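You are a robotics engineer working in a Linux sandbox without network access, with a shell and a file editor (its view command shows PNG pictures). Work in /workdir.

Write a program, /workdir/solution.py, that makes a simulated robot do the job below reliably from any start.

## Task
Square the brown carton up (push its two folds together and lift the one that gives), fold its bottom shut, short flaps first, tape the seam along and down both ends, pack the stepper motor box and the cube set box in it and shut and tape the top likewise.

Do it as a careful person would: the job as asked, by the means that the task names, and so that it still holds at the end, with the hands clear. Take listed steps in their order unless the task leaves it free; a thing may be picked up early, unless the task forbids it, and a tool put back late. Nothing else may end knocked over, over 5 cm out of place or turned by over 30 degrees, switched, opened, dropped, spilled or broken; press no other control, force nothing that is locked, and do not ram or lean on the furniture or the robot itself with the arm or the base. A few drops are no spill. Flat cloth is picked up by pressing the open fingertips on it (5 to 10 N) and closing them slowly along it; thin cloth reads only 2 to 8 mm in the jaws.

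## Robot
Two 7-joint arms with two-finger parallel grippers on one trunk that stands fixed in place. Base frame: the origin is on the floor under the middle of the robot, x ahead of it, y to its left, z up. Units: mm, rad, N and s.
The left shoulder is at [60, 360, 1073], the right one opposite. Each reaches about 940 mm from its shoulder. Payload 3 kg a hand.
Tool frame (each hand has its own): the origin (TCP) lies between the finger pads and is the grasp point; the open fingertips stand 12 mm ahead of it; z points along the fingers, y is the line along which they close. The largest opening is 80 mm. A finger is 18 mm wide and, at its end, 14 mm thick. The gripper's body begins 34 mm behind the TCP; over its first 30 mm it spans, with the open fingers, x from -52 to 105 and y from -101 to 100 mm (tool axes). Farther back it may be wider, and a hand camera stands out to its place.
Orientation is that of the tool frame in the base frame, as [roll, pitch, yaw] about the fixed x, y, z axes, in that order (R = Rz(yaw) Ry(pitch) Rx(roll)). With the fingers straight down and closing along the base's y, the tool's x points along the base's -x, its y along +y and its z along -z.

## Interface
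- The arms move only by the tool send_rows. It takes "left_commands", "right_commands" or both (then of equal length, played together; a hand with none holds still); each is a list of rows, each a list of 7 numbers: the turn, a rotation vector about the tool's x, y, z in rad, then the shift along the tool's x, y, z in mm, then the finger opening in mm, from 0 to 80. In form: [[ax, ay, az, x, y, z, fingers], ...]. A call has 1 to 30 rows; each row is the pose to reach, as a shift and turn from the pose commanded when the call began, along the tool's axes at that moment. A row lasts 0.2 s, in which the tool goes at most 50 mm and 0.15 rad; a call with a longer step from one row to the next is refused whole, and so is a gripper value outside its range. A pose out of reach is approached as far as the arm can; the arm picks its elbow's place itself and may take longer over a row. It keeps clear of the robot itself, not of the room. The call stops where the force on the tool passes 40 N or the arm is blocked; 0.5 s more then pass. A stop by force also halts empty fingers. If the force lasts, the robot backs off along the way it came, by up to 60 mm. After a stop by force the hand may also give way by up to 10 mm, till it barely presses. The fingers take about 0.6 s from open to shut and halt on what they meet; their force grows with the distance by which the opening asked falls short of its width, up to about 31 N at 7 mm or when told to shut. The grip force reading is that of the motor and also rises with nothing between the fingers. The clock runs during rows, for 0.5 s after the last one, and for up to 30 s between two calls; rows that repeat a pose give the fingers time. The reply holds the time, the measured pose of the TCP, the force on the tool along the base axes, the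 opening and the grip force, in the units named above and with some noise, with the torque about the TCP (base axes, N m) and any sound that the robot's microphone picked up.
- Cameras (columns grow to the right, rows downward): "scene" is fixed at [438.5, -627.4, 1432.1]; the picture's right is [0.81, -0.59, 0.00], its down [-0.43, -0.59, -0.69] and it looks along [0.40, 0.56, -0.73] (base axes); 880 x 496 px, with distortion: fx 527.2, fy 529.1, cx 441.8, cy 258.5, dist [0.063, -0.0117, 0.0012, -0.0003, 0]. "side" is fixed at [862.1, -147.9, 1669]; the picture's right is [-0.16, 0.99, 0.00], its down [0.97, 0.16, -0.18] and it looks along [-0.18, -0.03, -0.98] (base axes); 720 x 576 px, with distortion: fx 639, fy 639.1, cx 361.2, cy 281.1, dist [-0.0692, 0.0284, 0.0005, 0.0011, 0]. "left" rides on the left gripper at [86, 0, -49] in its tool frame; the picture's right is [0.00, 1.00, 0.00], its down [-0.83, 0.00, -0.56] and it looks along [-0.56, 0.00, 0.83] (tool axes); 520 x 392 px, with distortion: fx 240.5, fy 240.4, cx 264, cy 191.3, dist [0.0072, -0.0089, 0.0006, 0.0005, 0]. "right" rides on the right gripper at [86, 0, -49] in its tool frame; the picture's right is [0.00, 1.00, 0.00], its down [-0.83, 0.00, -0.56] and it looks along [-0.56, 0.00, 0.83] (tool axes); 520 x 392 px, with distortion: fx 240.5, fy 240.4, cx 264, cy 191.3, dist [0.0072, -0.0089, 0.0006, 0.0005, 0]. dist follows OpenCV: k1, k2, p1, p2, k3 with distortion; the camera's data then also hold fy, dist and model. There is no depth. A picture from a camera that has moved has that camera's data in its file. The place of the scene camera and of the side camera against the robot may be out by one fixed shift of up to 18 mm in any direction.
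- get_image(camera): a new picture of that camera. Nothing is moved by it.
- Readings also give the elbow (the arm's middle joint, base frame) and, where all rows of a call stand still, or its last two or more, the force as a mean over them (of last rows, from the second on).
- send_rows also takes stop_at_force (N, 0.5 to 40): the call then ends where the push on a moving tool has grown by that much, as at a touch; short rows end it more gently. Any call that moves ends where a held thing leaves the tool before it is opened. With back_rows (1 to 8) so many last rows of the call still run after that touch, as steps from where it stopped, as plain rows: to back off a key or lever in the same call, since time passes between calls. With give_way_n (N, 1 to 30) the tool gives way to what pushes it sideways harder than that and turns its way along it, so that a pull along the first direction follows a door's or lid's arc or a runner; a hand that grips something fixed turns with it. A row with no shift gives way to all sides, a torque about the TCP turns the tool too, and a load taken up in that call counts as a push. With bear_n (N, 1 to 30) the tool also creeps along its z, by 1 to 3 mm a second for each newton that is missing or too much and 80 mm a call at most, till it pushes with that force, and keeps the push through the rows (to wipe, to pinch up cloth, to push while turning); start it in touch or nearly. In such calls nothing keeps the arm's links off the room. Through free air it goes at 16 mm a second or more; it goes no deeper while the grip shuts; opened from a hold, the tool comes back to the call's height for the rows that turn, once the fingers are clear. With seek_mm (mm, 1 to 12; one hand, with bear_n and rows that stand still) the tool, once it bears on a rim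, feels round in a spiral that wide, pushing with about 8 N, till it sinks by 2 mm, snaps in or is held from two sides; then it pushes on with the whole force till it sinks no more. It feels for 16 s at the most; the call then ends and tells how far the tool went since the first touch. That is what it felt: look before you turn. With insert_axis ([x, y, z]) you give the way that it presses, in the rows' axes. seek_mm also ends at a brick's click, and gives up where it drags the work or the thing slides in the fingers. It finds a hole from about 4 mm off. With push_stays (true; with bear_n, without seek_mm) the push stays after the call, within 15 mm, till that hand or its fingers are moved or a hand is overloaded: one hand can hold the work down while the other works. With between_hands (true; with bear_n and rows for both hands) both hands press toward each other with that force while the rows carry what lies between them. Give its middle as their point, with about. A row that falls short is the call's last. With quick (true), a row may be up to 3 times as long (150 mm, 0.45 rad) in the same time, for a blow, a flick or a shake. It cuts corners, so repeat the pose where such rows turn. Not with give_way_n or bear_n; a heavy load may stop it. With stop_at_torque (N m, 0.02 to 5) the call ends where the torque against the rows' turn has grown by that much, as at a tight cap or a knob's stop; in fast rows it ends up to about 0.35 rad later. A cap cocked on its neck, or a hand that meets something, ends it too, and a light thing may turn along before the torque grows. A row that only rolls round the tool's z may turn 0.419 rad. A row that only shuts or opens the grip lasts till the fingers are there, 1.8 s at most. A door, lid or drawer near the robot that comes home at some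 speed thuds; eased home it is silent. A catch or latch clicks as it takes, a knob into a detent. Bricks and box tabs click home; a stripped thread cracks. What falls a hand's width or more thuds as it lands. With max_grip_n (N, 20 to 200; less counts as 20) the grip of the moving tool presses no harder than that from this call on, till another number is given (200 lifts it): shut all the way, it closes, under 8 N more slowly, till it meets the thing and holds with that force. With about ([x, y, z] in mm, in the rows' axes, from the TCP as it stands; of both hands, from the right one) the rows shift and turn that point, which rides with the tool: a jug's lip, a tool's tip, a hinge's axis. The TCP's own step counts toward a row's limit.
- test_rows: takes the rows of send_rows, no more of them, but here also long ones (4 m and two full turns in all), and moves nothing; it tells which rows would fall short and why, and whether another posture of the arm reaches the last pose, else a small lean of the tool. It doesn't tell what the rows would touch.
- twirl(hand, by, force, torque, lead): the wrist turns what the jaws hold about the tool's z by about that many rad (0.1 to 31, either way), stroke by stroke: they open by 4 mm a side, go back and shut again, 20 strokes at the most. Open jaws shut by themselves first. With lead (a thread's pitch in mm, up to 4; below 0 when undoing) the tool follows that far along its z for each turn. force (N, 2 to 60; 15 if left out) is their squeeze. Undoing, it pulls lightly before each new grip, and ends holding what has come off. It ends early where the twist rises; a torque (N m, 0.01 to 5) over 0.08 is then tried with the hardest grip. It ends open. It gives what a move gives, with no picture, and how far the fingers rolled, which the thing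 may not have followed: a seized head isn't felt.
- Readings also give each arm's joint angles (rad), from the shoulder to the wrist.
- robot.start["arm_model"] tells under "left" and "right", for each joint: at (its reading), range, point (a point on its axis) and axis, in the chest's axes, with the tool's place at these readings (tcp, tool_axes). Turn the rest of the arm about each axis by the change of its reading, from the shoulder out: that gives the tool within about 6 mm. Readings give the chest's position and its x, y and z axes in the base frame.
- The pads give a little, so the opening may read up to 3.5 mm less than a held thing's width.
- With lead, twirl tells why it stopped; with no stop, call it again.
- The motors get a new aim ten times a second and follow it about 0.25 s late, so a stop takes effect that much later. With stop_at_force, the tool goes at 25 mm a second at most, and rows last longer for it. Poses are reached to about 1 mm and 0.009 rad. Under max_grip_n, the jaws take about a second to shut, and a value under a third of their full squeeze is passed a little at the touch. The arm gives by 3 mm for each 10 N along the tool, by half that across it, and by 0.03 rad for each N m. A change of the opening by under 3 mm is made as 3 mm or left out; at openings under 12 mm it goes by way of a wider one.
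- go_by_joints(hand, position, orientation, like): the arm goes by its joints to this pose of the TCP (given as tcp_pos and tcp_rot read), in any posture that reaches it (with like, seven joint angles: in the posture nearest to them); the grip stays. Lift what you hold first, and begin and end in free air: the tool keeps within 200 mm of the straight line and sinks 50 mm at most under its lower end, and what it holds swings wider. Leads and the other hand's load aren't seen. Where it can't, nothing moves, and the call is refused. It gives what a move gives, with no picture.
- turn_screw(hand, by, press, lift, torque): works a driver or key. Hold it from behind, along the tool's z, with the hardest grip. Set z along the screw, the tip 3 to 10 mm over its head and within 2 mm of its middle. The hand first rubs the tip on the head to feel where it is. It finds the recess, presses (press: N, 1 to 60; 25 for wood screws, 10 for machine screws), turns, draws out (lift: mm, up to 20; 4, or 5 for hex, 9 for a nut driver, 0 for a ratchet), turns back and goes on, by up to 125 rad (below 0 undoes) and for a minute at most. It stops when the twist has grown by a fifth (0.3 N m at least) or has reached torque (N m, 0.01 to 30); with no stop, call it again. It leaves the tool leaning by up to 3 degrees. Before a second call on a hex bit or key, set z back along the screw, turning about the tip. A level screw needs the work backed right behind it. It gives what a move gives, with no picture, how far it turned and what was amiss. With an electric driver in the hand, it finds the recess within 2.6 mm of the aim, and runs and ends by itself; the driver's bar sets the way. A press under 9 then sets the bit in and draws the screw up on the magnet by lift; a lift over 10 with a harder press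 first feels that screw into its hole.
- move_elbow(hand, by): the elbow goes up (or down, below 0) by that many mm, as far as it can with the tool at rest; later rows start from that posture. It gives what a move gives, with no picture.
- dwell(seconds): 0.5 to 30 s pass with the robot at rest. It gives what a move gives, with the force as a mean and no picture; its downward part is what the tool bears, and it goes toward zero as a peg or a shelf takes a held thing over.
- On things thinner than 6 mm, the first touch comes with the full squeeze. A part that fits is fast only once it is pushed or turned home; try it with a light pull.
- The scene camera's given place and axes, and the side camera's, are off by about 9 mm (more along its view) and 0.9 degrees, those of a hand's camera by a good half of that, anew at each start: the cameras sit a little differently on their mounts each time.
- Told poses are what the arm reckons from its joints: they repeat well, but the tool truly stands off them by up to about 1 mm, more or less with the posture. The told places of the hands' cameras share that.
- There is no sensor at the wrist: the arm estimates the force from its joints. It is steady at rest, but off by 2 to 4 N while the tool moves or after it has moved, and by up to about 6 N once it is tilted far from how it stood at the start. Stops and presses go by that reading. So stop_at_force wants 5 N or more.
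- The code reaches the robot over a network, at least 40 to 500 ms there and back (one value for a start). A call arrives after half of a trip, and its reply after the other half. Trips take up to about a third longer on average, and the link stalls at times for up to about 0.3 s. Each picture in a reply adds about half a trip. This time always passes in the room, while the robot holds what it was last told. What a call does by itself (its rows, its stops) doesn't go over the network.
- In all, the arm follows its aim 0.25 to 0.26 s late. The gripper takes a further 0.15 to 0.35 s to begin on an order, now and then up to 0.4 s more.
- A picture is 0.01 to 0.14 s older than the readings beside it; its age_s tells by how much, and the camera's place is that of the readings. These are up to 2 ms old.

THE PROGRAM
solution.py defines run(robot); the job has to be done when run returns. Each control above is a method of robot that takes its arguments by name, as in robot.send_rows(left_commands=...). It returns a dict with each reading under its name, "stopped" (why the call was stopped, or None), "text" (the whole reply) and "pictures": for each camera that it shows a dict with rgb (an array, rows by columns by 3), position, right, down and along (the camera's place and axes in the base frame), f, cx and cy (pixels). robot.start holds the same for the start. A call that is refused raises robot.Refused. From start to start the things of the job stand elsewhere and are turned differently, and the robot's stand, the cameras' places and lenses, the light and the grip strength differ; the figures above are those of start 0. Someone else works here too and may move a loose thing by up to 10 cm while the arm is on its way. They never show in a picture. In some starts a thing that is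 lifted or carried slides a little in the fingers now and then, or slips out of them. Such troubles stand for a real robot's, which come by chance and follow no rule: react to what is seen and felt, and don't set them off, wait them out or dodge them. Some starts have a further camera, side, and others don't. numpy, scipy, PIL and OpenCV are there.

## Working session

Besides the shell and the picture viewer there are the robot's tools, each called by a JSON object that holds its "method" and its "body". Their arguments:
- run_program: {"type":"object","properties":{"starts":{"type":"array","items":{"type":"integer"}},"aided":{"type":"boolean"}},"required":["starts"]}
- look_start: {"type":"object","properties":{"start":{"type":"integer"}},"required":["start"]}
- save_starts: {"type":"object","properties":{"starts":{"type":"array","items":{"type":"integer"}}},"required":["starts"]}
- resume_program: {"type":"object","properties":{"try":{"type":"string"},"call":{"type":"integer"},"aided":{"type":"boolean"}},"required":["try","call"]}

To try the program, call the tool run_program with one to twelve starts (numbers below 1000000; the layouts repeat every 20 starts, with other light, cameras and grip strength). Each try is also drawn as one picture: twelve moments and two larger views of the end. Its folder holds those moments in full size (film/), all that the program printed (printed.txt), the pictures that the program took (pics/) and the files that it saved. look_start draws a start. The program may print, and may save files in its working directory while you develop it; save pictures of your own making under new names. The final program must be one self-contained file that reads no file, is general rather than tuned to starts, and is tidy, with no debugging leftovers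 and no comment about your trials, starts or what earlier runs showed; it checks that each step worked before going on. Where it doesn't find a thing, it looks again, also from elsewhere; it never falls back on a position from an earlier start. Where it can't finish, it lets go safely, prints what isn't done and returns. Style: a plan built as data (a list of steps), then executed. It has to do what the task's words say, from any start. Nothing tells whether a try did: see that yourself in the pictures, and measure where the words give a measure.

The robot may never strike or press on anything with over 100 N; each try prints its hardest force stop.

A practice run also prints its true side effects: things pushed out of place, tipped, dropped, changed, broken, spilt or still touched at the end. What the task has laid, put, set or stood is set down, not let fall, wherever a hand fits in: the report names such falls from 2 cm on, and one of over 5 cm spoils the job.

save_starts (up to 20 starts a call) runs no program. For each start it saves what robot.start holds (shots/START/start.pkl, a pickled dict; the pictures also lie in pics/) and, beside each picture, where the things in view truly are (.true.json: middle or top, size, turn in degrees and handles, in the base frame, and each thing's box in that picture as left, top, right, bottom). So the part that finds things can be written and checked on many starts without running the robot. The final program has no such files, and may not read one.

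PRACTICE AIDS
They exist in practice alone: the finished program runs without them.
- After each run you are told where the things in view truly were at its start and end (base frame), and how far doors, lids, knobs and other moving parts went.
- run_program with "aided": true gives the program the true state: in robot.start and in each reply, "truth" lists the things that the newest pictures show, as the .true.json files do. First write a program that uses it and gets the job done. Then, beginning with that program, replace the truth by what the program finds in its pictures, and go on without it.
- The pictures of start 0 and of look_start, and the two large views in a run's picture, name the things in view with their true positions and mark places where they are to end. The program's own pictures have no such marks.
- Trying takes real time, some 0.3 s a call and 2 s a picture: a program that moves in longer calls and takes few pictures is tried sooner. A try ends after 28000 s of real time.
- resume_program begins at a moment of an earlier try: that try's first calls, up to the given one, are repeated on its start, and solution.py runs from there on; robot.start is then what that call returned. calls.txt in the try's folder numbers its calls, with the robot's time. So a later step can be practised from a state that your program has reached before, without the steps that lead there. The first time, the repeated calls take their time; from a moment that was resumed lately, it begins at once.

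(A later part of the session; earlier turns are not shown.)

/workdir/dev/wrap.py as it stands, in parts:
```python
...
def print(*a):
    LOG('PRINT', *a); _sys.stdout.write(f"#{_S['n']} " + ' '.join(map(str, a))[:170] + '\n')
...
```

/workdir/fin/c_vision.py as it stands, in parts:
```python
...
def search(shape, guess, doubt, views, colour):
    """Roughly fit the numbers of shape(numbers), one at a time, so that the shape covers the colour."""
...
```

{"method": "run_program", "body": {"starts": [20,24,26,27,28,31,37,39], "aided": true}}

```text
start 20: the program ran to its end; ended at 2446 s after 1734 calls; force stops 4, the hardest at 40 N; side effects: none; picture: runs/047_start20/film.png
truly, at the start (base frame, mm): brown carton middle [774.0, -180.0, 742.0], turned -122.0 degrees; stepper motor box middle [830.0, -15.0, 765.0], turned 98.0 degrees; brown carton inside top [740.0, -159.0, 813.0], turned -122.0 degrees; cube set box middle [712.0, 57.0, 755.0], turned 45.0 degrees; brown carton right bottom flap middle [618.0, -284.0, 744.0], turned to -0.0 degrees (shut 90.0, open 0.0); brown carton back bottom flap middle [631.0, -256.0, 751.0], turned to 0.0 degrees (shut 90.0, open 0.0); brown carton right wall middle [684.0, -325.0, 744.0], turned to 2.0 degrees (shut 90.0, open 0.0); brown carton back wall middle [700.0, -299.0, 751.0], turned to 178.0 degrees (shut 90.0, open 0.0); brown carton front bottom flap middle [705.0, -137.0, 742.0], turned to 0.0 degrees (shut 90.0, open 0.0); brown carton right top flap middle [749.0, -365.0, 744.0], turned to -0.0 degrees (shut 90.0, open 0.0); brown carton back top flap middle [769.0, -342.0, 751.0], turned to 0.0 degrees (shut 90.0, open 0.0); brown carton left bottom flap middle [724.0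, -114.0, 748.0], turned to 0.0 degrees (shut 90.0, open 0.0); brown carton left wall middle [790.0, -155.0, 748.0], turned to 2.0 degrees (shut 90.0, open 0.0)
truly, at the end (base frame, mm): brown carton middle [712.0, -4.0, 856.0], turned 165.0 degrees; stepper motor box middle [795.0, 248.0, 765.0], turned 0.0 degrees; brown carton inside top [694.0, -74.0, 896.0], turned 165.0 degrees; cube set box middle [644.0, 247.0, 755.0], turned 0.0 degrees; brown carton back bottom flap middle [677.0, -114.0, 923.0], turned to 53.3 degrees (shut 90.0, open 0.0); brown carton back wall middle [669.0, -142.0, 856.0], turned to 92.8 degrees (shut 90.0, open 0.0); brown carton right bottom flap middle [626.0, -58.0, 895.0], turned to 95.2 degrees (shut 90.0, open 0.0); red tape gun middle [737.0, -493.0, 789.0], turned -151.0 degrees; brown carton right wall middle [592.0, -47.0, 856.0], turned to 87.2 degrees (shut 90.0, open 0.0); brown carton back top flap middle [669.0, -141.0, 775.0], turned to 0.8 degrees (shut 90.0, open 0.0); brown carton left bottom flap middle [755.0, -88.0, 896.0], turned to 93.5 degrees (shut 90.0, open 0.0); brown carton front bottom flap middle [705.0, -32.0, 924.0], turned to 53.2 degrees (shut 90.0, open 0.0); brown carton right top flap middle [592.0, -47.0, 779.0], turned to 0.0 degrees (shut 90.0, open 0.0); brown carton left wall middle [789.0, -99.0, 856.0], turned to 87.2 degrees (shut 90.0, open 0.0)
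truly, parts that move: brown carton right bottom flap turns from 90 (shut) to 0 (open) degrees: -0 at the start, -0 to 157.4 on the way, 95.2 at the end; brown carton back bottom flap turns from 90 (shut) to 0 (open) degrees: 0 at the start, -52.2 to 90.5 on the way, 53.3 at the end; brown carton right wall turns from 90 (shut) to 0 (open) degrees: 2 at the start, 2 to 135 on the way, 87.2 at the end; brown carton back wall turns from 90 (shut) to 0 (open) degrees: 178 at the start, 45 to 178 on the way, 92.8 at the end; brown carton front bottom flap turns from 90 (shut) to 0 (open) degrees: 0 at the start, -51.2 to 90.4 on the way, 53.2 at the end; brown carton right top flap turns from 90 (shut) to 0 (open) degrees: -0 at the start, -0 to -0 on the way, 0 at the end; brown carton back top flap turns from 90 (shut) to 0 (open) degrees: 0 at the start, -1.2 to 1.7 on the way, 0.8 at the end; brown carton left bottom flap turns from 90 (shut) to 0 (open) degrees: 0 at the start, 0 to 154.6 on the way, 93.5 at the end
#188 Trouble (tape the bottom): injected drop 9.4.
#505 Trouble (ready the gun for the bottom): the tape gun does not stay where it is put.
#534 Trouble (tape the bottom): injected drop 9.9.
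#620 Trouble (tape the bottom): injected drop 9.3.
#1008 Trouble (ready the gun for the bottom): the tape gun does not stay where it is put.
#1354 Trouble (ready the gun for the bottom): stopped in row 3 (right hand): the force on the tool passed its limit at 40 N (the readings are from after the stop).
#1547 Trouble (ready the gun for the bottom): stopped in row 3 (right hand): the force on the tool passed its limit at 40 N (the readings are from after the stop).
#1662 Trouble (ready the gun for the bottom): stopped in row 3 (right hand): the force on the tool passed its limit at 40 N (the readings are from after the stop).
#1729 Trouble (ready the gun for the bottom): stopped in row 4 (right hand): the force on the tool passed its limit at 40 N (the readings are from after the stop).
#1734 Not done: ready the gun for the bottom; tape the bottom; leave the gun in its place; check the bottom tape; turn the carton over; spread the long top flaps; pack the step

start 24: the program ran to its end; ended at 1991 s after 1423 calls; force stops 0; side effects: kit gun on the floor; picture: runs/047_start24/film.png
truly, at the start (base frame, mm): brown carton middle [761.0, -119.0, 742.0], turned -106.0 degrees; stepper motor box middle [909.0, 163.0, 765.0], turned 34.0 degrees; brown carton inside top [723.0, -108.0, 813.0], turned -106.0 degrees; cube set box middle [679.0, 76.0, 755.0], turned -87.0 degrees; brown carton right bottom flap middle [639.0, -261.0, 744.0], turned to -0.0 degrees (shut 90.0, open 0.0); brown carton back bottom flap middle [644.0, -231.0, 751.0], turned to 0.0 degrees (shut 90.0, open 0.0); brown carton back wall middle [722.0, -254.0, 751.0], turned to 178.0 degrees (shut 90.0, open 0.0); brown carton front bottom flap middle [683.0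, -97.0, 742.0], turned to 0.0 degrees (shut 90.0, open 0.0); brown carton back top flap middle [800.0, -276.0, 751.0], turned to 0.0 degrees (shut 90.0, open 0.0); brown carton left bottom flap middle [695.0, -69.0, 748.0], turned to 0.0 degrees (shut 90.0, open 0.0); brown carton left wall middle [769.0, -91.0, 748.0], turned to 2.0 degrees (shut 90.0, open 0.0); red tape gun middle [804.0, -451.0, 769.0], turned 4.0 degrees; brown carton front top flap middle [839.0, -142.0, 742.0], turned to 0.0 degrees (shut 90.0, open 0.0); brown carton left top flap middle [843.0, -112.0, 748.0], turned to 0.0 degrees (shut 90.0, open 0.0)
truly, at the end (base frame, mm): brown carton middle [702.0, -2.0, 856.0], turned 167.0 degrees; stepper motor box middle [795.0, 346.0, 765.0], turned 0.0 degrees; brown carton inside top [686.0, -72.0, 896.0], turned 167.0 degrees; cube set box middle [648.0, 345.0, 755.0], turned -180.0 degrees; brown carton back bottom flap middle [671.0, -112.0, 923.0], turned to 53.3 degrees (shut 90.0, open 0.0); brown carton back wall middle [664.0, -140.0, 856.0], turned to 92.8 degrees (shut 90.0, open 0.0); brown carton right bottom flap middle [618.0, -58.0, 895.0], turned to 95.3 degrees (shut 90.0, open 0.0); brown carton right wall middle [584.0, -49.0, 856.0], turned to 87.2 degrees (shut 90.0, open 0.0); brown carton back top flap middle [665.0, -139.0, 775.0], turned to 1.3 degrees (shut 90.0, open 0.0); brown carton front bottom flap middle [696.0, -29.0, 923.0], turned to 53.3 degrees (shut 90.0, open 0.0); brown carton left bottom flap middle [748.0, -84.0, 895.0], turned to 95.2 degrees (shut 90.0, open 0.0); brown carton right top flap middle [584.0, -49.0, 779.0], turned to -0.0 degrees (shut 90.0, open 0.0); brown carton left wall middle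 [783.0, -93.0, 856.0], turned to 87.2 degrees (shut 90.0, open 0.0)
truly, parts that move: brown carton right bottom flap turns from 90 (shut) to 0 (open) degrees: -0 at the start, -0 to 157.7 on the way, 95.3 at the end; brown carton back bottom flap turns from 90 (shut) to 0 (open) degrees: 0 at the start, -53.5 to 90.5 on the way, 53.3 at the end; brown carton back wall turns from 90 (shut) to 0 (open) degrees: 178 at the start, 45 to 178 on the way, 92.8 at the end; brown carton front bottom flap turns from 90 (shut) to 0 (open) degrees: 0 at the start, -51.2 to 90.5 on the way, 53.3 at the end; brown carton back top flap turns from 90 (shut) to 0 (open) degrees: 0 at the start, -0.9 to 1.7 on the way, 1.3 at the end; brown carton left bottom flap turns from 90 (shut) to 0 (open) degrees: 0 at the start, 0 to 157.4 on the way, 95.2 at the end; brown carton left wall turns from 90 (shut) to 0 (open) degrees: 2 at the start, 2 to 135 on the way, 87.2 at the end; brown carton front top flap turns from 90 (shut) to 0 (open) degrees: 0 at the start, -0.2 to 4.5 on the way, 1.4 at the end
#38 Trouble (move the boxes out of the way): the stepper motor box is not where it was.
#232 Trouble (tape the bottom): injected drop 9.6.
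#511 Trouble (ready the gun for the bottom): the tape gun does not stay where it is put.
#615 Trouble (tape the bottom): injected drop 8.5.
#657 Trouble (ready the gun for the bottom): a pose is out of reach.
#659 Trouble (letting go): a pose is out of reach.
#660 Trouble (letting go): a pose is out of reach.
#705 Trouble (tape the bottom): injected drop 10.1.
#1071 Trouble (ready the gun for the bottom): the tape gun does not stay where it is put.
#1215 Trouble (tape the bottom): injected drop 10.1.
#1322 Trouble (tape the bottom): injected drop 8.6.
#1356 Trouble (ready the gun for the bottom): the tape gun is not to be seen.
#1388 Trouble (ready the gun for the bottom): the tape gun is not to be seen.
#1420 Trouble (ready the gun for the bottom): the tape gun is not to be seen.
#1423 Not done: ready the gun for the bottom; tape the bottom; leave the gun in its place; check the bottom tape; turn the carton over; spread the long top flaps; pack the step

start 26: the program ran to its end; ended at 1352 s after 756 calls; force stops 0; side effects: none; picture: runs/047_start26/film.png
truly, at the start (base frame, mm): stepper motor box middle [932.0, 153.0, 765.0], turned 69.0 degrees; brown carton inside top [729.0, -127.0, 813.0], turned -105.0 degrees; cube set box middle [739.0, 56.0, 755.0], turned 32.0 degrees; brown carton back bottom flap middle [653.0, -252.0, 751.0], turned to 0.0 degrees (shut 90.0, open 0.0); brown carton right bottom flap middle [650.0, -282.0, 744.0], turned to -0.0 degrees (shut 90.0, open 0.0); brown carton front bottom flap middle [689.0, -117.0, 742.0], turned to 0.0 degrees (shut 90.0, open 0.0); brown carton back wall middle [732.0, -273.0, 751.0], turned to 178.0 degrees (shut 90.0, open 0.0); brown carton left bottom flap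 middle [700.0, -88.0, 748.0], turned to 0.0 degrees (shut 90.0, open 0.0); brown carton right wall middle [724.0, -302.0, 744.0], turned to 2.0 degrees (shut 90.0, open 0.0); brown carton left wall middle [775.0, -108.0, 748.0], turned to 2.0 degrees (shut 90.0, open 0.0)
truly, at the end (base frame, mm): brown carton middle [700.0, 0.0, 856.0], turned 168.0 degrees; stepper motor box middle [795.0, 293.0, 765.0], turned 0.0 degrees; brown carton inside top [685.0, -70.0, 896.0], turned 168.0 degrees; cube set box middle [647.0, 291.0, 755.0], turned 0.0 degrees; brown carton back bottom flap middle [669.0, -111.0, 923.0], turned to 53.3 degrees (shut 90.0, open 0.0); brown carton back wall middle [663.0, -139.0, 856.0], turned to 92.8 degrees (shut 90.0, open 0.0); brown carton right bottom flap middle [616.0, -57.0, 895.0], turned to 95.4 degrees (shut 90.0, open 0.0); brown carton right wall middle [582.0, -48.0, 856.0], turned to 87.2 degrees (shut 90.0, open 0.0); brown carton back top flap middle [663.0, -138.0, 775.0], turned to 1.4 degrees (shut 90.0, open 0.0); brown carton left bottom flap middle [747.0, -82.0, 895.0], turned to 94.5 degrees (shut 90.0, open 0.0); brown carton front bottom flap middle [694.0, -28.0, 923.0], turned to 53.3 degrees (shut 90.0, open 0.0); brown carton right top flap middle [582.0, -48.0, 779.0], turned to 0.0 degrees (shut 90.0, open 0.0); brown carton left wall middle [781.0, -91.0, 856.0], turned to 87.2 degrees (shut 90.0, open 0.0)
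truly, parts that move: brown carton back bottom flap turns from 90 (shut) to 0 (open) degrees: 0 at the start, -52.9 to 90.5 on the way, 53.3 at the end; brown carton right bottom flap turns from 90 (shut) to 0 (open) degrees: -0 at the start, -0 to 157.8 on the way, 95.4 at the end; brown carton front bottom flap turns from 90 (shut) to 0 (open) degrees: 0 at the start, -51.6 to 90.5 on the way, 53.3 at the end; brown carton back wall turns from 90 (shut) to 0 (open) degrees: 178 at the start, 45 to 178 on the way, 92.8 at the end; brown carton left bottom flap turns from 90 (shut) to 0 (open) degrees: 0 at the start, 0 to 156.2 on the way, 94.5 at the end; brown carton right wall turns from 90 (shut) to 0 (open) degrees: 2 at the start, 2 to 135 on the way, 87.2 at the end; brown carton left wall turns from 90 (shut) to 0 (open) degrees: 2 at the start, 2 to 135 on the way, 87.2 at the end; brown carton right top flap turns from 90 (shut) to 0 (open) degrees: -0 at the start, -0 to -0 on the way, 0 at the end
#43 Trouble (move the boxes out of the way): the fingers met something over the cube set box.
#245 Trouble (tape the bottom): injected drop 10.5.
#375 Trouble (tape the bottom): injected drop 10.6.
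#509 Trouble (tape the bottom): injected drop 8.4.
#595 Trouble (tape the bottom): injected drop 8.4.
#710 Trouble (tape the bottom): injected drop 8.1.

start 27: the program ran to its end; ended at 1980 s after 1286 calls; force stops 1, the hardest at 40 N; side effects: none; picture: runs/047_start27/film.png
truly, at the start (base frame, mm): brown carton middle [757.0, -136.0, 742.0], turned -91.0 degrees; stepper motor box middle [874.0, 112.0, 765.0], turned 76.0 degrees; brown carton inside top [718.0, -135.0, 813.0], turned -91.0 degrees; cube set box middle [721.0, 61.0, 755.0], turned 60.0 degrees; brown carton back bottom flap middle [673.0, -274.0, 751.0], turned to 0.0 degrees (shut 90.0, open 0.0); brown carton right bottom flap middle [676.0, -304.0, 744.0], turned to -0.0 degrees (shut 90.0, open 0.0); brown carton front bottom flap middle [676.0, -134.0, 742.0], turned to 0.0 degrees (shut 90.0, open 0.0); brown carton back wall middle [754.0, -276.0, 751.0], turned to 178.0 degrees (shut 90.0, open 0.0); brown carton right wall middle [753.0, -306.0, 744.0], turned to 2.0 degrees (shut 90.0, open 0.0); brown carton left bottom flap middle [681.0, -104.0, 748.0], turned to 0.0 degrees (shut 90.0, open 0.0)
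truly, at the end (base frame, mm): brown carton middle [700.0, 16.0, 856.0], turned 175.0 degrees; stepper motor box middle [645.0, 349.0, 765.0], turned 1.0 degrees; brown carton inside top [693.0, -56.0, 896.0], turned 175.0 degrees; cube set box middle [795.0, 347.0, 755.0], turned 0.0 degrees; red tape gun middle [687.0, -279.0, 789.0], turned -115.0 degrees; brown carton back bottom flap middle [683.0, -98.0, 924.0], turned to 53.2 degrees (shut 90.0, open 0.0); brown carton back wall middle [680.0, -127.0, 856.0], turned to 92.8 degrees (shut 90.0, open 0.0); brown carton right bottom flap middle [624.0, -51.0, 895.0], turned to 95.4 degrees (shut 90.0, open 0.0); brown carton right wall middle [589.0, -46.0, 856.0], turned to 87.2 degrees (shut 90.0, open 0.0); brown carton back top flap middle [680.0, -126.0, 775.0], turned to 1.1 degrees (shut 90.0, open 0.0); brown carton front bottom flap middle [698.0, -13.0, 924.0], turned to 53.2 degrees (shut 90.0, open 0.0); brown carton left bottom flap middle [756.0, -60.0, 896.0], turned to 93.6 degrees (shut 90.0, open 0.0); brown carton right top flap middle [589.0, -46.0, 779.0], turned to 0.0 degrees (shut 90.0, open 0.0)
truly, parts that move: brown carton back bottom flap turns from 90 (shut) to 0 (open) degrees: 0 at the start, -52.9 to 90.5 on the way, 53.2 at the end; brown carton right bottom flap turns from 90 (shut) to 0 (open) degrees: -0 at the start, -0 to 157.6 on the way, 95.4 at the end; brown carton front bottom flap turns from 90 (shut) to 0 (open) degrees: 0 at the start, -51.3 to 90.4 on the way, 53.2 at the end; brown carton back wall turns from 90 (shut) to 0 (open) degrees: 178 at the start, 45 to 178 on the way, 92.8 at the end; brown carton right wall turns from 90 (shut) to 0 (open) degrees: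 2 at the start, 2 to 135 on the way, 87.2 at the end; brown carton left bottom flap turns from 90 (shut) to 0 (open) degrees: 0 at the start, 0 to 154.7 on the way, 93.6 at the end; brown carton right top flap turns from 90 (shut) to 0 (open) degrees: -0 at the start, -0 to -0 on the way, 0 at the end; brown carton back top flap turns from 90 (shut) to 0 (open) degrees: 0 at the start, -1.3 to 1.9 on the way, 1.1 at the end
#187 Trouble (tape the bottom): injected drop 8.6.
#221 Trouble (ready the gun for the bottom): a pose is out of reach.
#223 Trouble (letting go): a pose is out of reach.
#224 Trouble (letting go): a pose is out of reach.
#227 Trouble (letting go): a pose is out of reach.
#254 Trouble (tape the bottom): injected drop 9.9.
#341 Trouble (tape the bottom): injected drop 9.1.
#705 Trouble (ready the gun for the bottom): the tape gun does not stay where it is put.
#928 Trouble (ready the gun for the bottom): stopped in row 3 (right hand): the force on the tool passed its limit at 40 N (the readings are from after the stop).
#1151 Trouble (ready the gun for the bottom): stopped in row 2 (right hand): the arm was blocked (forearm on something outside).
#1217 Trouble (tape the bottom): injected drop 8.8.
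#1251 Trouble (ready the gun for the bottom): the tape gun is not to be seen.
#1283 Trouble (ready the gun for the bottom): the tape gun is not to be seen.
#1286 Not done: ready the gun for the bottom; tape the bottom; leave the gun in its place; check the bottom tape; turn the carton over; spread the long top flaps; pack the step

start 28: the program ran to its end; ended at 1206 s after 619 calls; force stops 0; side effects: none; picture: runs/047_start28/film.png
truly, at the start (base frame, mm): brown carton middle [721.0, -157.0, 742.0], turned 119.0 degrees; stepper motor box middle [889.0, 99.0, 765.0], turned 68.0 degrees; brown carton inside top [755.0, -138.0, 813.0], turned 119.0 degrees; cube set box middle [817.0, 210.0, 755.0], turned -45.0 degrees; brown carton left top flap middle [668.0, -221.0, 748.0], turned to 0.0 degrees (shut 90.0, open 0.0); brown carton front top flap middle [650.0, -197.0, 742.0], turned to 0.0 degrees (shut 90.0, open 0.0); brown carton right bottom flap middle [705.0, 29.0, 744.0], turned to -0.0 degrees (shut 90.0, open 0.0); brown carton left wall middle [735.0, -183.0, 748.0], turned to 2.0 degrees (shut 90.0, open 0.0); brown carton right wall middle [638.0, -9.0, 744.0], turned to 2.0 degrees (shut 90.0, open 0.0); brown carton back bottom flap middle [723.0, 5.0, 751.0], turned to 0.0 degrees (shut 90.0, open 0.0); brown carton back top flap middle [581.0, -75.0, 751.0], turned to 0.0 degrees (shut 90.0, open 0.0); brown carton back wall middle [652.0, -35.0, 751.0], turned to 178.0 degrees (shut 90.0, open 0.0); brown carton right top flap middle [570.0, -46.0, 744.0], turned to -0.0 degrees (shut 90.0, open 0.0); red tape gun middle [760.0, -493.0, 769.0], turned 22.0 degrees; brown carton left bottom flap middle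 [803.0, -146.0, 748.0], turned to 0.0 degrees (shut 90.0, open 0.0); brown carton front bottom flap middle [792.0, -117.0, 742.0], turned to 0.0 degrees (shut 90.0, open 0.0)
truly, at the end (base frame, mm): brown carton middle [707.0, -12.0, 856.0], turned 165.0 degrees; stepper motor box middle [793.0, 346.0, 765.0], turned 179.0 degrees; brown carton inside top [689.0, -81.0, 896.0], turned 165.0 degrees; cube set box middle [598.0, 347.0, 755.0], turned -180.0 degrees; brown carton back bottom flap middle [671.0, -121.0, 923.0], turned to 53.3 degrees (shut 90.0, open 0.0); brown carton back wall middle [664.0, -149.0, 856.0], turned to 92.8 degrees (shut 90.0, open 0.0); brown carton right bottom flap middle [621.0, -65.0, 895.0], turned to 95.0 degrees (shut 90.0, open 0.0); brown carton right wall middle [587.0, -55.0, 856.0], turned to 87.2 degrees (shut 90.0, open 0.0); brown carton back top flap middle [664.0, -148.0, 775.0], turned to 1.2 degrees (shut 90.0, open 0.0); brown carton left bottom flap middle [750.0, -95.0, 895.0], turned to 94.5 degrees (shut 90.0, open 0.0); brown carton front bottom flap middle [700.0, -39.0, 923.0], turned to 53.2 degrees (shut 90.0, open 0.0); red tape gun middle [760.0, -495.0, 769.0], turned 23.0 degrees; brown carton right top flap middle [587.0, -54.0, 779.0], turned to 0.0 degrees (shut 90.0, open 0.0); brown carton left wall middle [784.0, -106.0, 856.0], turned to 87.2 degrees (shut 90.0, open 0.0)
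truly, parts that move: brown carton left top flap turns from 90 (shut) to 0 (open) degrees: 0 at the start, 0 to 0 on the way, 0 at the end; brown carton front top flap turns from 90 (shut) to 0 (open) degrees: 0 at the start, -0.6 to 4.5 on the way, 1.5 at the end; brown carton right bottom flap turns from 90 (shut) to 0 (open) degrees: -0 at the start, -0 to 157.4 on the way, 95 at the end; brown carton left wall turns from 90 (shut) to 0 (open) degrees: 2 at the start, 2 to 135 on the way, 87.2 at the end; brown carton right wall turns from 90 (shut) to 0 (open) degrees: 2 at the start, 2 to 135 on the way, 87.2 at the end; brown carton back bottom flap turns from 90 (shut) to 0 (open) degrees: 0 at the start, -51.8 to 90.5 on the way, 53.3 at the end; brown carton back top flap turns from 90 (shut) to 0 (open) degrees: 0 at the start, -1.1 to 2 on the way, 1.2 at the end; brown carton back wall turns from 90 (shut) to 0 (open) degrees: 178 at the start, 45 to 178 on the way, 92.8 at the end
#59 Trouble (move the boxes out of the way): stopped in row 24 (left hand): the held thing left the tool.
#213 Trouble (tape the bottom): injected drop 8.2.
#295 Trouble (tape the bottom): injected drop 7.7.
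#346 Trouble (tape the bottom): injected drop 10.6.
#432 Trouble (tape the bottom): injected drop 9.5.
#558 Trouble (tape the bottom): injected drop 8.3.

start 31: the program ran to its end; ended at 1174 s after 556 calls; force stops 0; side effects: none; picture: runs/047_start31/film.png
truly, at the start (base frame, mm): brown carton middle [728.0, -37.0, 742.0], turned -101.0 degrees; stepper motor box middle [777.0, 125.0, 765.0], turned 148.0 degrees; brown carton inside top [689.0, -29.0, 813.0], turned -101.0 degrees; cube set box middle [738.0, 232.0, 755.0], turned -112.0 degrees; brown carton right bottom flap middle [619.0, -189.0, 744.0], turned to -0.0 degrees (shut 90.0, open 0.0); brown carton back bottom flap middle [621.0, -158.0, 751.0], turned to 0.0 degrees (shut 90.0, open 0.0); brown carton right wall middle [695.0, -204.0, 744.0], turned to 2.0 degrees (shut 90.0, open 0.0); brown carton back wall middle [701.0, -174.0, 751.0], turned to 178.0 degrees (shut 90.0, open 0.0); brown carton right top flap middle [771.0, -219.0, 744.0], turned to -0.0 degrees (shut 90.0, open 0.0); red tape gun middle [739.0, -426.0, 769.0], turned 11.0 degrees; brown carton back top flap middle [780.0, -190.0, 751.0], turned to 0.0 degrees (shut 90.0, open 0.0); brown carton front bottom flap middle [648.0, -21.0, 742.0], turned to 0.0 degrees (shut 90.0, open 0.0); brown carton left bottom flap middle [658.0, 8.0, 748.0], turned to 0.0 degrees (shut 90.0, open 0.0); brown carton left wall middle [734.0, -8.0, 748.0], turned to 2.0 degrees (shut 90.0, open 0.0); brown carton front top flap middle [808.0, -53.0, 742.0], turned to 0.0 degrees (shut 90.0, open 0.0); brown carton left top flap middle [810.0, -23.0, 748.0], turned to 0.0 degrees (shut 90.0, open 0.0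)
truly, at the end (base frame, mm): brown carton middle [702.0, 3.0, 856.0], turned 167.0 degrees; stepper motor box middle [792.0, 347.0, 765.0], turned -180.0 degrees; brown carton inside top [686.0, -67.0, 896.0], turned 167.0 degrees; cube set box middle [596.0, 347.0, 755.0], turned -180.0 degrees; brown carton back bottom flap middle [670.0, -107.0, 923.0], turned to 53.3 degrees (shut 90.0, open 0.0); brown carton back wall middle [663.0, -135.0, 856.0], turned to 92.8 degrees (shut 90.0, open 0.0); brown carton right bottom flap middle [618.0, -53.0, 895.0], turned to 95.3 degrees (shut 90.0, open 0.0); brown carton right wall middle [583.0, -43.0, 856.0], turned to 87.2 degrees (shut 90.0, open 0.0); red tape gun middle [740.0, -427.0, 769.0], turned 11.0 degrees; brown carton back top flap middle [664.0, -134.0, 775.0], turned to 1.5 degrees (shut 90.0, open 0.0); brown carton left bottom flap middle [748.0, -79.0, 896.0], turned to 93.7 degrees (shut 90.0, open 0.0); brown carton front bottom flap middle [696.0, -25.0, 923.0], turned to 53.3 degrees (shut 90.0, open 0.0); brown carton right top flap middle [584.0, -43.0, 779.0], turned to -0.0 degrees (shut 90.0, open 0.0)
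truly, parts that move: brown carton right bottom flap turns from 90 (shut) to 0 (open) degrees: -0 at the start, -0 to 157.8 on the way, 95.3 at the end; brown carton back bottom flap turns from 90 (shut) to 0 (open) degrees: 0 at the start, -54.1 to 90.5 on the way, 53.3 at the end; brown carton right wall turns from 90 (shut) to 0 (open) degrees: 2 at the start, 2 to 135 on the way, 87.2 at the end; brown carton back wall turns from 90 (shut) to 0 (open) degrees: 178 at the start, 45 to 178 on the way, 92.8 at the end; brown carton right top flap turns from 90 (shut) to 0 (open) degrees: -0 at the start, -0 to -0 on the way, -0 at the end; brown carton back top flap turns from 90 (shut) to 0 (open) degrees: 0 at the start, -0.7 to 2.4 on the way, 1.5 at the end; brown carton front bottom flap turns from 90 (shut) to 0 (open) degrees: 0 at the start, -52.4 to 90.4 on the way, 53.3 at the end; brown carton left bottom flap turns from 90 (shut) to 0 (open) degrees: 0 at the start, 0 to 154.9 on the way, 93.7 at the end
#201 Trouble (tape the bottom): injected drop 7.9.
#250 Trouble (tape the bottom): injected drop 8.8.
#287 Trouble (ready the gun for the bottom): stopped in row 7 (right hand): the held thing left the tool.
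#370 Trouble (tape the bottom): injected drop 8.3.
#420 Trouble (tape the bottom): injected drop 9.8.
#464 Trouble (ready the gun for the bottom): a pose is out of reach.
#513 Trouble (tape the bottom): injected drop 8.1.

start 37: the program ran to its end; ended at 1235 s after 554 calls; force stops 0; side effects: none; picture: runs/047_start37/film.png
truly, at the start (base frame, mm): brown carton middle [668.0, -117.0, 742.0], turned -62.0 degrees; stepper motor box middle [823.0, 43.0, 765.0], turned -159.0 degrees; brown carton inside top [633.0, -135.0, 813.0], turned -62.0 degrees; cube set box middle [777.0, 191.0, 755.0], turned 139.0 degrees; brown carton back bottom flap middle [661.0, -278.0, 751.0], turned to 0.0 degrees (shut 90.0, open 0.0); brown carton front bottom flap middle [596.0, -154.0, 742.0], turned to 0.0 degrees (shut 90.0, open 0.0); brown carton left bottom flap middle [585.0, -126.0, 748.0], turned to 0.0 degrees (shut 90.0, open 0.0); brown carton right bottom flap middle [678.0, -303.0, 744.0], turned to -0.0 degrees (shut 90.0, open 0.0); brown carton back wall middle [733.0, -240.0, 751.0], turned to 178.0 degrees (shut 90.0, open 0.0); brown carton left wall middle [654.0, -90.0, 748.0], turned to 2.0 degrees (shut 90.0, open 0.0); brown carton right wall middle [747.0, -267.0, 744.0], turned to 2.0 degrees (shut 90.0, open 0.0); brown carton left top flap middle [723.0, -54.0, 748.0], turned to 0.0 degrees (shut 90.0, open 0.0); brown carton front top flap middle [740.0, -79.0, 742.0], turned to 0.0 degrees (shut 90.0, open 0.0)
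truly, at the end (base frame, mm): brown carton middle [709.0, 6.0, 856.0], turned 166.0 degrees; stepper motor box middle [794.0, 302.0, 765.0], turned 180.0 degrees; brown carton inside top [691.0, -64.0, 896.0], turned 166.0 degrees; cube set box middle [595.0, 302.0, 755.0], turned 0.0 degrees; brown carton back bottom flap middle [674.0, -104.0, 923.0], turned to 53.3 degrees (shut 90.0, open 0.0); brown carton back wall middle [667.0, -132.0, 856.0], turned to 92.8 degrees (shut 90.0, open 0.0); brown carton right bottom flap middle [624.0, -48.0, 895.0], turned to 95.1 degrees (shut 90.0, open 0.0); brown carton right wall middle [590.0, -38.0, 856.0], turned to 87.2 degrees (shut 90.0, open 0.0); brown carton back top flap middle [667.0, -131.0, 775.0], turned to 1.1 degrees (shut 90.0, open 0.0); brown carton left bottom flap middle [753.0, -78.0, 896.0], turned to 93.9 degrees (shut 90.0, open 0.0); brown carton front bottom flap middle [702.0, -22.0, 923.0], turned to 53.3 degrees (shut 90.0, open 0.0)
truly, parts that move: brown carton back bottom flap turns from 90 (shut) to 0 (open) degrees: 0 at the start, -51.7 to 90.5 on the way, 53.3 at the end; brown carton front bottom flap turns from 90 (shut) to 0 (open) degrees: 0 at the start, -54.8 to 90.4 on the way, 53.3 at the end; brown carton left bottom flap turns from 90 (shut) to 0 (open) degrees: 0 at the start, 0 to 155.3 on the way, 93.9 at the end; brown carton right bottom flap turns from 90 (shut) to 0 (open) degrees: -0 at the start, -0 to 157.2 on the way, 95.1 at the end; brown carton back wall turns from 90 (shut) to 0 (open) degrees: 178 at the start, 45 to 178 on the way, 92.8 at the end; brown carton left wall turns from 90 (shut) to 0 (open) degrees: 2 at the start, 2 to 135 on the way, 87.2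 at the end; brown carton right wall turns from 90 (shut) to 0 (open) degrees: 2 at the start, 2 to 135 on the way, 87.2 at the end; brown carton left top flap turns from 90 (shut) to 0 (open) degrees: 0 at the start, 0 to 0 on the way, 0 at the end
#197 Trouble (tape the bottom): injected drop 9.3.
#276 Trouble (tape the bottom): injected drop 7.8.
#333 Trouble (tape the bottom): injected drop 8.2.
#390 Trouble (tape the bottom): injected drop 10.1.
#504 Trouble (tape the bottom): injected drop 8.4.

start 39: the program ran to its end; ended at 1110 s after 607 calls; force stops 0; side effects: none; picture: runs/047_start39/film.png
truly, at the start (base frame, mm): brown carton middle [746.0, -254.0, 742.0], turned -89.0 degrees; stepper motor box middle [733.0, -12.0, 765.0], turned 77.0 degrees; brown carton inside top [706.0, -254.0, 813.0], turned -89.0 degrees; cube set box middle [632.0, 69.0, 755.0], turned 104.0 degrees; brown carton back bottom flap middle [666.0, -395.0, 751.0], turned to 0.0 degrees (shut 90.0, open 0.0); brown carton right bottom flap middle [670.0, -425.0, 744.0], turned to -0.0 degrees (shut 90.0, open 0.0); brown carton front bottom flap middle [665.0, -255.0, 742.0], turned to 0.0 degrees (shut 90.0, open 0.0); brown carton left bottom flap middle [668.0, -225.0, 748.0], turned to 0.0 degrees (shut 90.0, open 0.0); brown carton back wall middle [747.0, -394.0, 751.0], turned to 178.0 degrees (shut 90.0, open 0.0); brown carton right wall middle [748.0, -424.0, 744.0], turned to 2.0 degrees (shut 90.0, open 0.0); brown carton left wall middle [746.0, -224.0, 748.0], turned to 2.0 degrees (shut 90.0, open 0.0); brown carton back top flap middle [829.0, -393.0, 751.0], turned to 0.0 degrees (shut 90.0, open 0.0); brown carton right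 top flap middle [825.0, -423.0, 744.0], turned to -0.0 degrees (shut 90.0, open 0.0); red tape gun middle [744.0, -586.0, 769.0], turned 10.0 degrees; brown carton front top flap middle [827.0, -253.0, 742.0], turned to 0.0 degrees (shut 90.0, open 0.0); brown carton left top flap middle [823.0, -223.0, 748.0], turned to 0.0 degrees (shut 90.0, open 0.0)
truly, at the end (base frame, mm): brown carton middle [702.0, 1.0, 856.0], turned 166.0 degrees; stepper motor box middle [796.0, 297.0, 765.0], turned -1.0 degrees; brown carton inside top [685.0, -69.0, 896.0], turned 166.0 degrees; cube set box middle [596.0, 297.0, 755.0], turned 0.0 degrees; brown carton back bottom flap middle [669.0, -109.0, 923.0], turned to 53.3 degrees (shut 90.0, open 0.0); brown carton back wall middle [662.0, -137.0, 856.0], turned to 92.8 degrees (shut 90.0, open 0.0); brown carton right bottom flap middle [617.0, -54.0, 895.0], turned to 95.0 degrees (shut 90.0, open 0.0); brown carton right wall middle [583.0, -44.0, 856.0], turned to 87.2 degrees (shut 90.0, open 0.0); brown carton back top flap middle [662.0, -136.0, 775.0], turned to 1.4 degrees (shut 90.0, open 0.0); brown carton left bottom flap middle [747.0, -83.0, 896.0], turned to 93.8 degrees (shut 90.0, open 0.0); brown carton front bottom flap middle [695.0, -27.0, 923.0], turned to 53.2 degrees (shut 90.0, open 0.0); brown carton right top flap middle [583.0, -44.0, 779.0], turned to 0.0 degrees (shut 90.0, open 0.0); brown carton left wall middle [781.0, -93.0, 856.0], turned to 87.2 degrees (shut 90.0, open 0.0)
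truly, parts that move: brown carton back bottom flap turns from 90 (shut) to 0 (open) degrees: 0 at the start, -50.5 to 90.5 on the way, 53.3 at the end; brown carton right bottom flap turns from 90 (shut) to 0 (open) degrees: -0 at the start, -0 to 157.5 on the way, 95 at the end; brown carton front bottom flap turns from 90 (shut) to 0 (open) degrees: 0 at the start, -51.6 to 90.4 on the way, 53.2 at the end; brown carton left bottom flap turns from 90 (shut) to 0 (open) degrees: 0 at the start, 0 to 155.5 on the way, 93.8 at the end; brown carton back wall turns from 90 (shut) to 0 (open) degrees: 178 at the start, 45 to 178 on the way, 92.8 at the end; brown carton right wall turns from 90 (shut) to 0 (open) degrees: 2 at the start, 2 to 135 on the way, 87.2 at the end; brown carton left wall turns from 90 (shut) to 0 (open) degrees: 2 at the start, 2 to 135 on the way, 87.2 at the end; brown carton back top flap turns from 90 (shut) to 0 (open) degrees: 0 at the start, -0.9 to 4.6 on the way, 1.4 at the end
#169 Trouble (fold the long bottom flaps): the long flaps have not stayed folded.
#225 Trouble (tape the bottom): injected drop 7.7.
#279 Trouble (tape the bottom): injected drop 10.4.
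#395 Trouble (tape the bottom): injected drop 9.9.
#483 Trouble (tape the bottom): injected drop 9.8.
#560 Trouble (tape the bottom): injected drop 7.8.
```

```bash
cd /workdir && cat > dev/gl.py <<'EOF'
"""condensed gun story: gl.py run from to"""
import sys,re
r,a,b=sys.argv[1],int(sys.argv[2]),int(sys.argv[3]); last=None; truth=None; out=[]
for l in open(f'/workdir/runs/{r}/log.txt'):
    n=int(l[1:].split()[0])
    if not a<=n<=b: continue
    m=re.search(r' G(\[.*?\]) y(\S+)( t\S+)?',l)
    if ' pic ' in l and m: truth=m.group(0).strip()
    if 'PRINT' in l: out.append(f'#{n} '+l.split('PRINT')[1].strip()[:110]); last=None
    elif '= find_gun' in l and 'None' not in l: out.append(f'#{n}   true {truth} seen '+' '.join(l.split()[3:6])); last=None
    elif ' test ' not in l and ' pic ' not in l:
        for k in ('draw_gun','flip_gun','tip_gun','shift_gun'):
            if k in l and k!=last and not(k=='shift_gun' and last=='tip_gun'): out.append(f'#{n} {k}'); last=k; break
print('\n'.join(out))
EOF
python dev/gl.py 047_start20 185 534
```

```text
#188 Trouble (tape the bottom): injected drop 9.4.
#210   true G[779,-311,791] y174.0 t90 seen T[779.9,-316.2,795.8] y176.6 z20.7
#219   true G[779,-311,791] y174.0 t90 seen T[779.7,-311.9,795.5] y174.3 z20.4
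#241 draw_gun
#254   true G[761,-384,789] y175.0 t90 seen T[762.7,-381.2,790.5] y175.0 z22.0
#264   true G[761,-384,789] y175.0 t90 seen T[763.1,-382.3,791.2] y175.1 z22.3
#279 draw_gun
#293   true G[740,-460,789] y175.0 t90 seen T[741.5,-456.1,792.1] y175.0 z22.3
#303   true G[740,-460,789] y175.0 t90 seen T[743.4,-457.5,792.4] y175.0 z23.1
#318 draw_gun
#332   true G[719,-535,789] y176.0 t90 seen T[720.1,-535.6,791.6] y175.3 z22.1
#342   true G[719,-535,789] y176.0 t90 seen T[722.1,-533.6,791.7] y175.1 z23.0
#357 draw_gun
#371   true G[739,-459,789] y175.0 t90 seen T[741.2,-459.7,791] y175.0 z22.5
#381   true G[739,-459,789] y175.0 t90 seen T[742.5,-456.7,792.8] y175.0 z23.2
#396 draw_gun
#410   true G[719,-535,789] y177.0 t90 seen T[720.4,-532.3,792.1] y176.1 z22.5
#420   true G[719,-535,789] y177.0 t90 seen T[717.4,-534.2,791.5] y176.3 z21.7
#430 tip_gun
#446   true G[723,-501,767] y140.0 t176 seen T[722.4,-499.8,769.7] y140.5 z4.0
#453   true G[723,-501,767] y140.0 t176 seen T[722.4,-500.2,769.7] y140.3 z4.0
#456 shift_gun
#469   true G[690,-521,767] y-90.0 t176 seen T[688.7,-520.9,769.7] y-90.2 z4.0
#473 flip_gun
#488   true G[688,-536,769] y89.0 seen T[688.1,-535.9,769.7] y88.9 z0.0
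#492 shift_gun
#505   true G[844,-622,769] y1.0 seen T[843.5,-622.2,769.7] y1.1 z-0.0
#505 Trouble (ready the gun for the bottom): the tape gun does not stay where it is put.
#516   true G[844,-622,769] y1.0 seen T[843.6,-622.2,769.7] y1.0 z0.0
#534 Trouble (tape the bottom): injected drop 9.9.
```

```bash
cd /workdir && awk '{n=substr($1,2)+0} n>=304 && n<=317' runs/047_start20/log.txt | grep " test " | cut -c1-190 | head -14; python dev/gl.py 047_start20 534 1734 | awk '!/true/ || $3!=p {print} /true/{p=$3}' | cut -c1-120 | head -120
```

```text
#305 test shift_gun tip_gun bring_gun ready_gun right hand would fall short: row 8, 9, 15, 16, 17, 18, 19 (row 8: the arm is stretched; short by 13.0 mm and 0.105 rad; another po
#306 test shift_gun tip_gun bring_gun ready_gun right hand would fall short: row 4, 5, 6, 7, 8 (row 4: the arm is stretched; short by 61.0 mm and 0.07 rad; another posture of the
#307 test shift_gun tip_gun bring_gun ready_gun right hand would fall short: row 7, 8, 9, 10, 11, 12, 13, 14 (row 7: the arm is stretched; short by 47.0 mm and 0.384 rad; another
#308 test shift_gun tip_gun bring_gun ready_gun right hand would fall short: row 8, 9, 10, 11, 15, 16, 17, 18, 19 (row 8: the arm is stretched; short by 40.0 mm and 0.332 rad; an
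#309 test shift_gun tip_gun bring_gun ready_gun right hand would fall short: row 4, 5, 6, 7, 8, 9 (row 4: the arm is stretched; short by 87.0 mm and 0.087 rad; another posture of
#310 test shift_gun tip_gun bring_gun ready_gun right hand would fall short: row 6, 7, 8, 9, 10, 11, 12, 13, 14, 15 (row 6: the arm is stretched; short by 18.0 mm and 0.122 rad; 
#311 test shift_gun tip_gun bring_gun ready_gun right hand would fall short: row 8, 9 (row 8: the arm is stretched; short by 13.0 mm and 0.105 rad; another posture of the arm rea
#312 test shift_gun tip_gun bring_gun ready_gun right hand would fall short: row 4, 5, 6, 7, 8 (row 4: the arm is stretched; short by 61.0 mm and 0.07 rad; another posture of the
#313 test shift_gun tip_gun bring_gun ready_gun right hand would fall short: row 7, 8, 9, 10, 11, 12, 13, 14 (row 7: the arm is stretched; short by 47.0 mm and 0.384 rad; another
#314 test shift_gun tip_gun bring_gun ready_gun right hand would fall short: row 8, 9, 10, 11 (row 8: the arm is stretched; short by 40.0 mm and 0.332 rad; another posture of the
#315 test shift_gun tip_gun bring_gun ready_gun right hand would fall short: row 4, 5, 6, 7, 8, 9, 10 (row 4: the arm is stretched; short by 87.0 mm and 0.087 rad; another postur
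#316 test shift_gun tip_gun bring_gun ready_gun right hand would fall short: row 6, 7, 8, 9, 10, 11, 12, 13, 14, 15 (row 6: the arm is stretched; short by 18.0 mm and 0.122 rad; 
#534 Trouble (tape the bottom): injected drop 9.9.
#560   true G[625,-253,827] y180.0 t90 seen T[624.6,-251,829.7] y179.3 z-48.1
#575 tip_gun
#587   true G[741,-416,769] y-136.0 seen T[740.3,-415.9,769.7] y-136.3 z0.0
#590 shift_gun
#603   true G[834,-624,769] y1.0 seen T[833.7,-623.7,769.7] y1.2 z0.0
#620 Trouble (tape the bottom): injected drop 9.3.
#646   true G[770,-283,789] y-169.0 t90 seen T[772.1,-283.7,789] y-168.1 z21.5
#672 draw_gun
#686   true G[754,-360,789] y-168.0 t90 seen T[754.3,-353.5,792.7] y-168.7 z21.7
#711 draw_gun
#725   true G[739,-436,789] y-168.0 t90 seen T[741.1,-430.5,791.3] y-168.4 z22.0
#750 draw_gun
#764   true G[726,-512,789] y-167.0 t90 seen T[728.2,-507.7,791.7] y-168.4 z22.9
#789 draw_gun
#803   true G[708,-567,789] y-167.0 t90 seen T[709.7,-562.8,792.5] y-168.2 z23.0
#828 draw_gun
#842   true G[731,-492,789] y-167.0 t90 seen T[732.5,-490.7,791] y-167.9 z22.7
#867 draw_gun
#881   true G[706,-563,789] y-165.0 t90 seen T[706.8,-556.7,793.5] y-167.0 z23.2
#906 draw_gun
#920   true G[733,-488,789] y-165.0 t90 seen T[733.7,-487.6,790.4] y-165.9 z22.2
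#945 draw_gun
#959   true G[708,-557,789] y-159.0 t90 seen T[708,-552.4,792.1] y-160.1 z22.9
#984 draw_gun
#998   true G[729,-481,789] y-159.0 t90 seen T[726.8,-480.4,790.1] y-158.5 z21.2
#1008 Trouble (ready the gun for the bottom): the tape gun does not stay where it is put.
#1041 draw_gun
#1054   true G[716,-557,789] y-157.0 t90 seen T[716.7,-552.6,792.3] y-157.8 z22.6
#1079 draw_gun
#1093   true G[727,-481,789] y-157.0 t90 seen T[728.4,-479.1,792.6] y-158.0 z23.0
#1118 draw_gun
#1131   true G[718,-559,789] y-156.0 t90 seen T[718.2,-553.5,792.9] y-157.8 z23.0
#1156 draw_gun
#1170   true G[727,-482,789] y-156.0 t90 seen T[727.5,-479.7,791.9] y-157.2 z22.7
#1195 draw_gun
#1209   true G[712,-556,789] y-154.0 t90 seen T[711.8,-552.3,792.2] y-155.5 z22.7
#1234 draw_gun
#1248   true G[729,-480,789] y-154.0 t90 seen T[729.3,-475.4,792.3] y-155.9 z23.2
#1273 draw_gun
#1287   true G[714,-555,789] y-154.0 t90 seen T[713.8,-550.1,792.3] y-155.3 z23.1
#1312 draw_gun
#1326   true G[732,-478,789] y-154.0 t90 seen T[731.4,-472.2,793.6] y-155.4 z23.5
#1351 draw_gun
#1354 Trouble (ready the gun for the bottom): stopped in row 3 (right hand): the force on the tool passed its limit 
#1373   true G[730,-484,789] y-153.0 t90 seen T[729.4,-477.5,793.2] y-154.0 z22.6
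#1389 draw_gun
#1403   true G[712,-556,789] y-152.0 t90 seen T[710.8,-551.7,793.4] y-153.6 z22.9
#1428 draw_gun
#1442   true G[729,-479,789] y-152.0 t90 seen T[729.6,-475.5,791.8] y-153.9 z23.0
#1467 draw_gun
#1481   true G[713,-554,789] y-151.0 t90 seen T[712,-550.4,792.8] y-152.4 z23.0
#1506 draw_gun
#1520   true G[726,-477,789] y-151.0 t90 seen T[724.7,-470.6,801.5] y-153.4 z25.6
#1544 draw_gun
#1547 Trouble (ready the gun for the bottom): stopped in row 3 (right hand): the force on the tool passed its limit 
#1566   true G[726,-478,789] y-151.0 t90 seen T[726.8,-473.7,792.2] y-152.2 z22.9
#1582 draw_gun
#1596   true G[713,-553,789] y-149.0 t90 seen T[712,-546.9,793.8] y-151.5 z23.4
#1621 draw_gun
#1635   true G[728,-476,789] y-149.0 t90 seen T[725.9,-468,801.1] y-152.4 z25.4
#1659 draw_gun
#1662 Trouble (ready the gun for the bottom): stopped in row 3 (right hand): the force on the tool passed its limit 
#1681   true G[727,-481,789] y-149.0 t90 seen T[728.7,-478.5,791] y-149.8 z22.6
#1697 draw_gun
#1711   true G[752,-476,789] y-151.0 t90 seen T[752,-470.8,793.2] y-152.7 z23.3
#1726 draw_gun
#1729 Trouble (ready the gun for the bottom): stopped in row 4 (right hand): the force on the tool passed its limit 
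#1734 Not done: ready the gun for the bottom; tape the bottom; leave the gun in its place; check the bottom tape; tu
```

```bash
cd /workdir && python dev/gl.py 047_start24 230 1423 | awk '!/true/ || $3!=p {print} /true/{p=$3}' | cut -c1-110 | sed 's/Trouble (ready the gun for the bottom)/T/; s/Trouble (tape the bottom)/T/' | paste -sd'|' | sed 's/_gun|#[0-9]* *true/ ->/g; s/ seen T[^|]*//g' | tr '|' '\n'; echo; python dev/gl.py 047_start27 185 1286 | awk '!/true/ || $3!=p {print} /true/{p=$3}' | cut -c1-110 | sed 's/Trouble (ready the gun for the bottom)/T/; s/Trouble (tape the bottom)/T/' | paste -sd'|' | sed 's/_gun|#[0-9]* *true/ ->/g; s/ seen T[^|]*//g' | tr '|' '\n'
```

```text
#232 T: injected drop 9.6.
#251   true G[625,-256,827] y170.0 t90
#264 tip -> G[733,-410,769] y-146.0
#297 draw -> G[751,-487,769] y-146.0
#326 draw -> G[743,-562,769] y-144.0
#355 draw -> G[750,-484,769] y-145.0
#384 draw -> G[744,-561,769] y-144.0
#413 draw -> G[750,-486,769] y-145.0
#442 draw -> G[743,-562,769] y-143.0
#471 draw -> G[749,-484,769] y-144.0
#500 draw -> G[744,-560,769] y-141.0
#511 T: the tape gun does not stay where it is put.
#541 draw -> G[749,-484,769] y-143.0
#570 draw -> G[747,-556,769] y-139.0
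#585 shift -> G[801,-452,769] y4.0
#615 T: injected drop 8.5.
#634   true G[666,-261,784] y24.0 t90
#649 tip_gun
#657 T: a pose is out of reach.
#659 Trouble (letting go): a pose is out of reach.
#660 Trouble (letting go): a pose is out of reach.
#672   true G[722,-448,769] y32.0
#676 shift -> G[804,-452,769] y4.0
#705 T: injected drop 10.1.
#724   true G[749,-246,789] y173.0 t90
#754 draw -> G[744,-322,789] y172.0 t90
#798 draw -> G[739,-399,789] y173.0 t90
#836 draw -> G[729,-476,789] y173.0 t90
#874 draw -> G[717,-554,789] y173.0 t90
#912 draw -> G[727,-476,789] y173.0 t90
#952 draw -> G[719,-553,789] y173.0 t90
#981 draw_gun
#1009 draw -> G[730,-475,789] y173.0 t90
#1049 draw -> G[717,-553,789] y173.0 t90
#1071 T: the tape gun does not stay where it is put.
#1103 draw -> G[726,-475,789] y173.0 t90
#1135 tip -> G[719,-472,767] y145.0 t176
#1150 shift -> G[690,-514,767] y-90.0 t176
#1167 flip -> G[689,-527,769] y89.0
#1186 shift -> G[803,-451,769] y4.0
#1215 T: injected drop 10.1.
#1234   true G[617,-237,827] y162.0 t90
#1247 tip -> G[737,-409,769] y-141.0
#1277 draw -> G[747,-486,769] y-140.0
#1292 shift -> G[803,-452,769] y4.0
#1322 T: injected drop 8.6.
#1356 T: the tape gun is not to be seen.
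#1388 T: the tape gun is not to be seen.
#1420 T: the tape gun is not to be seen.
#1423 Not done: ready the gun for the bottom; tape the bottom; leave the gun in its place; check the bottom ta

#187 T: injected drop 8.6.
#203   true G[669,-274,769] y-65.0
#212 shift_gun
#221 T: a pose is out of reach.
#223 Trouble (letting go): a pose is out of reach.
#224 Trouble (letting go): a pose is out of reach.
#227 Trouble (letting go): a pose is out of reach.
#236   true G[829,-551,769] y20.0
#254 T: injected drop 9.9.
#273   true G[615,-253,827] y156.0 t90
#295 tip -> G[740,-415,769] y-150.0
#311 shift -> G[831,-550,769] y20.0
#341 T: injected drop 9.1.
#360   true G[786,-321,789] y-178.0 t90
#385 draw -> G[763,-395,789] y-175.0 t90
#423 draw -> G[740,-469,789] y-175.0 t90
#461 draw -> G[718,-545,789] y-175.0 t90
#498 draw -> G[731,-468,789] y-175.0 t90
#535 draw -> G[718,-540,789] y-174.0 t90
#572 draw -> G[734,-463,789] y-175.0 t90
#609 draw -> G[721,-540,789] y-175.0 t90
#646 draw -> G[732,-461,789] y-175.0 t90
#683 draw -> G[721,-538,789] y-175.0 t90
#705 T: the tape gun does not stay where it is put.
#737 draw -> G[728,-498,789] y180.0 t90
#765 draw -> G[713,-575,789] y-180.0 t90
#808 draw -> G[735,-499,789] y180.0 t90
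#851 draw -> G[710,-574,789] y-180.0 t90
#888 draw -> G[729,-497,789] y180.0 t90
#925 draw_gun
#928 T: stopped in row 3 (right hand): the force on the tool passed its l
#946   true G[727,-501,789] y-179.0 t90
#962 draw -> G[711,-577,789] y-178.0 t90
#999 draw -> G[728,-501,789] y-179.0 t90
#1042 draw -> G[729,-579,789] y-178.0 t90
#1079 draw -> G[719,-502,789] y-179.0 t90
#1110 tip -> G[738,-446,767] y180.0 t176
#1133 shift -> G[691,-521,767] y-90.0 t176
#1149 flip_gun
#1151 T: stopped in row 2 (right hand): the arm was blocked (forearm on s
#1168 flip -> G[689,-534,769] y90.0
#1187 shift -> G[827,-552,769] y20.0
#1217 T: injected drop 8.8.
#1251 T: the tape gun is not to be seen.
#1283 T: the tape gun is not to be seen.
#1286 Not done: ready the gun for the bottom; tape the bottom; leave the gun in its place; check the bottom ta
```

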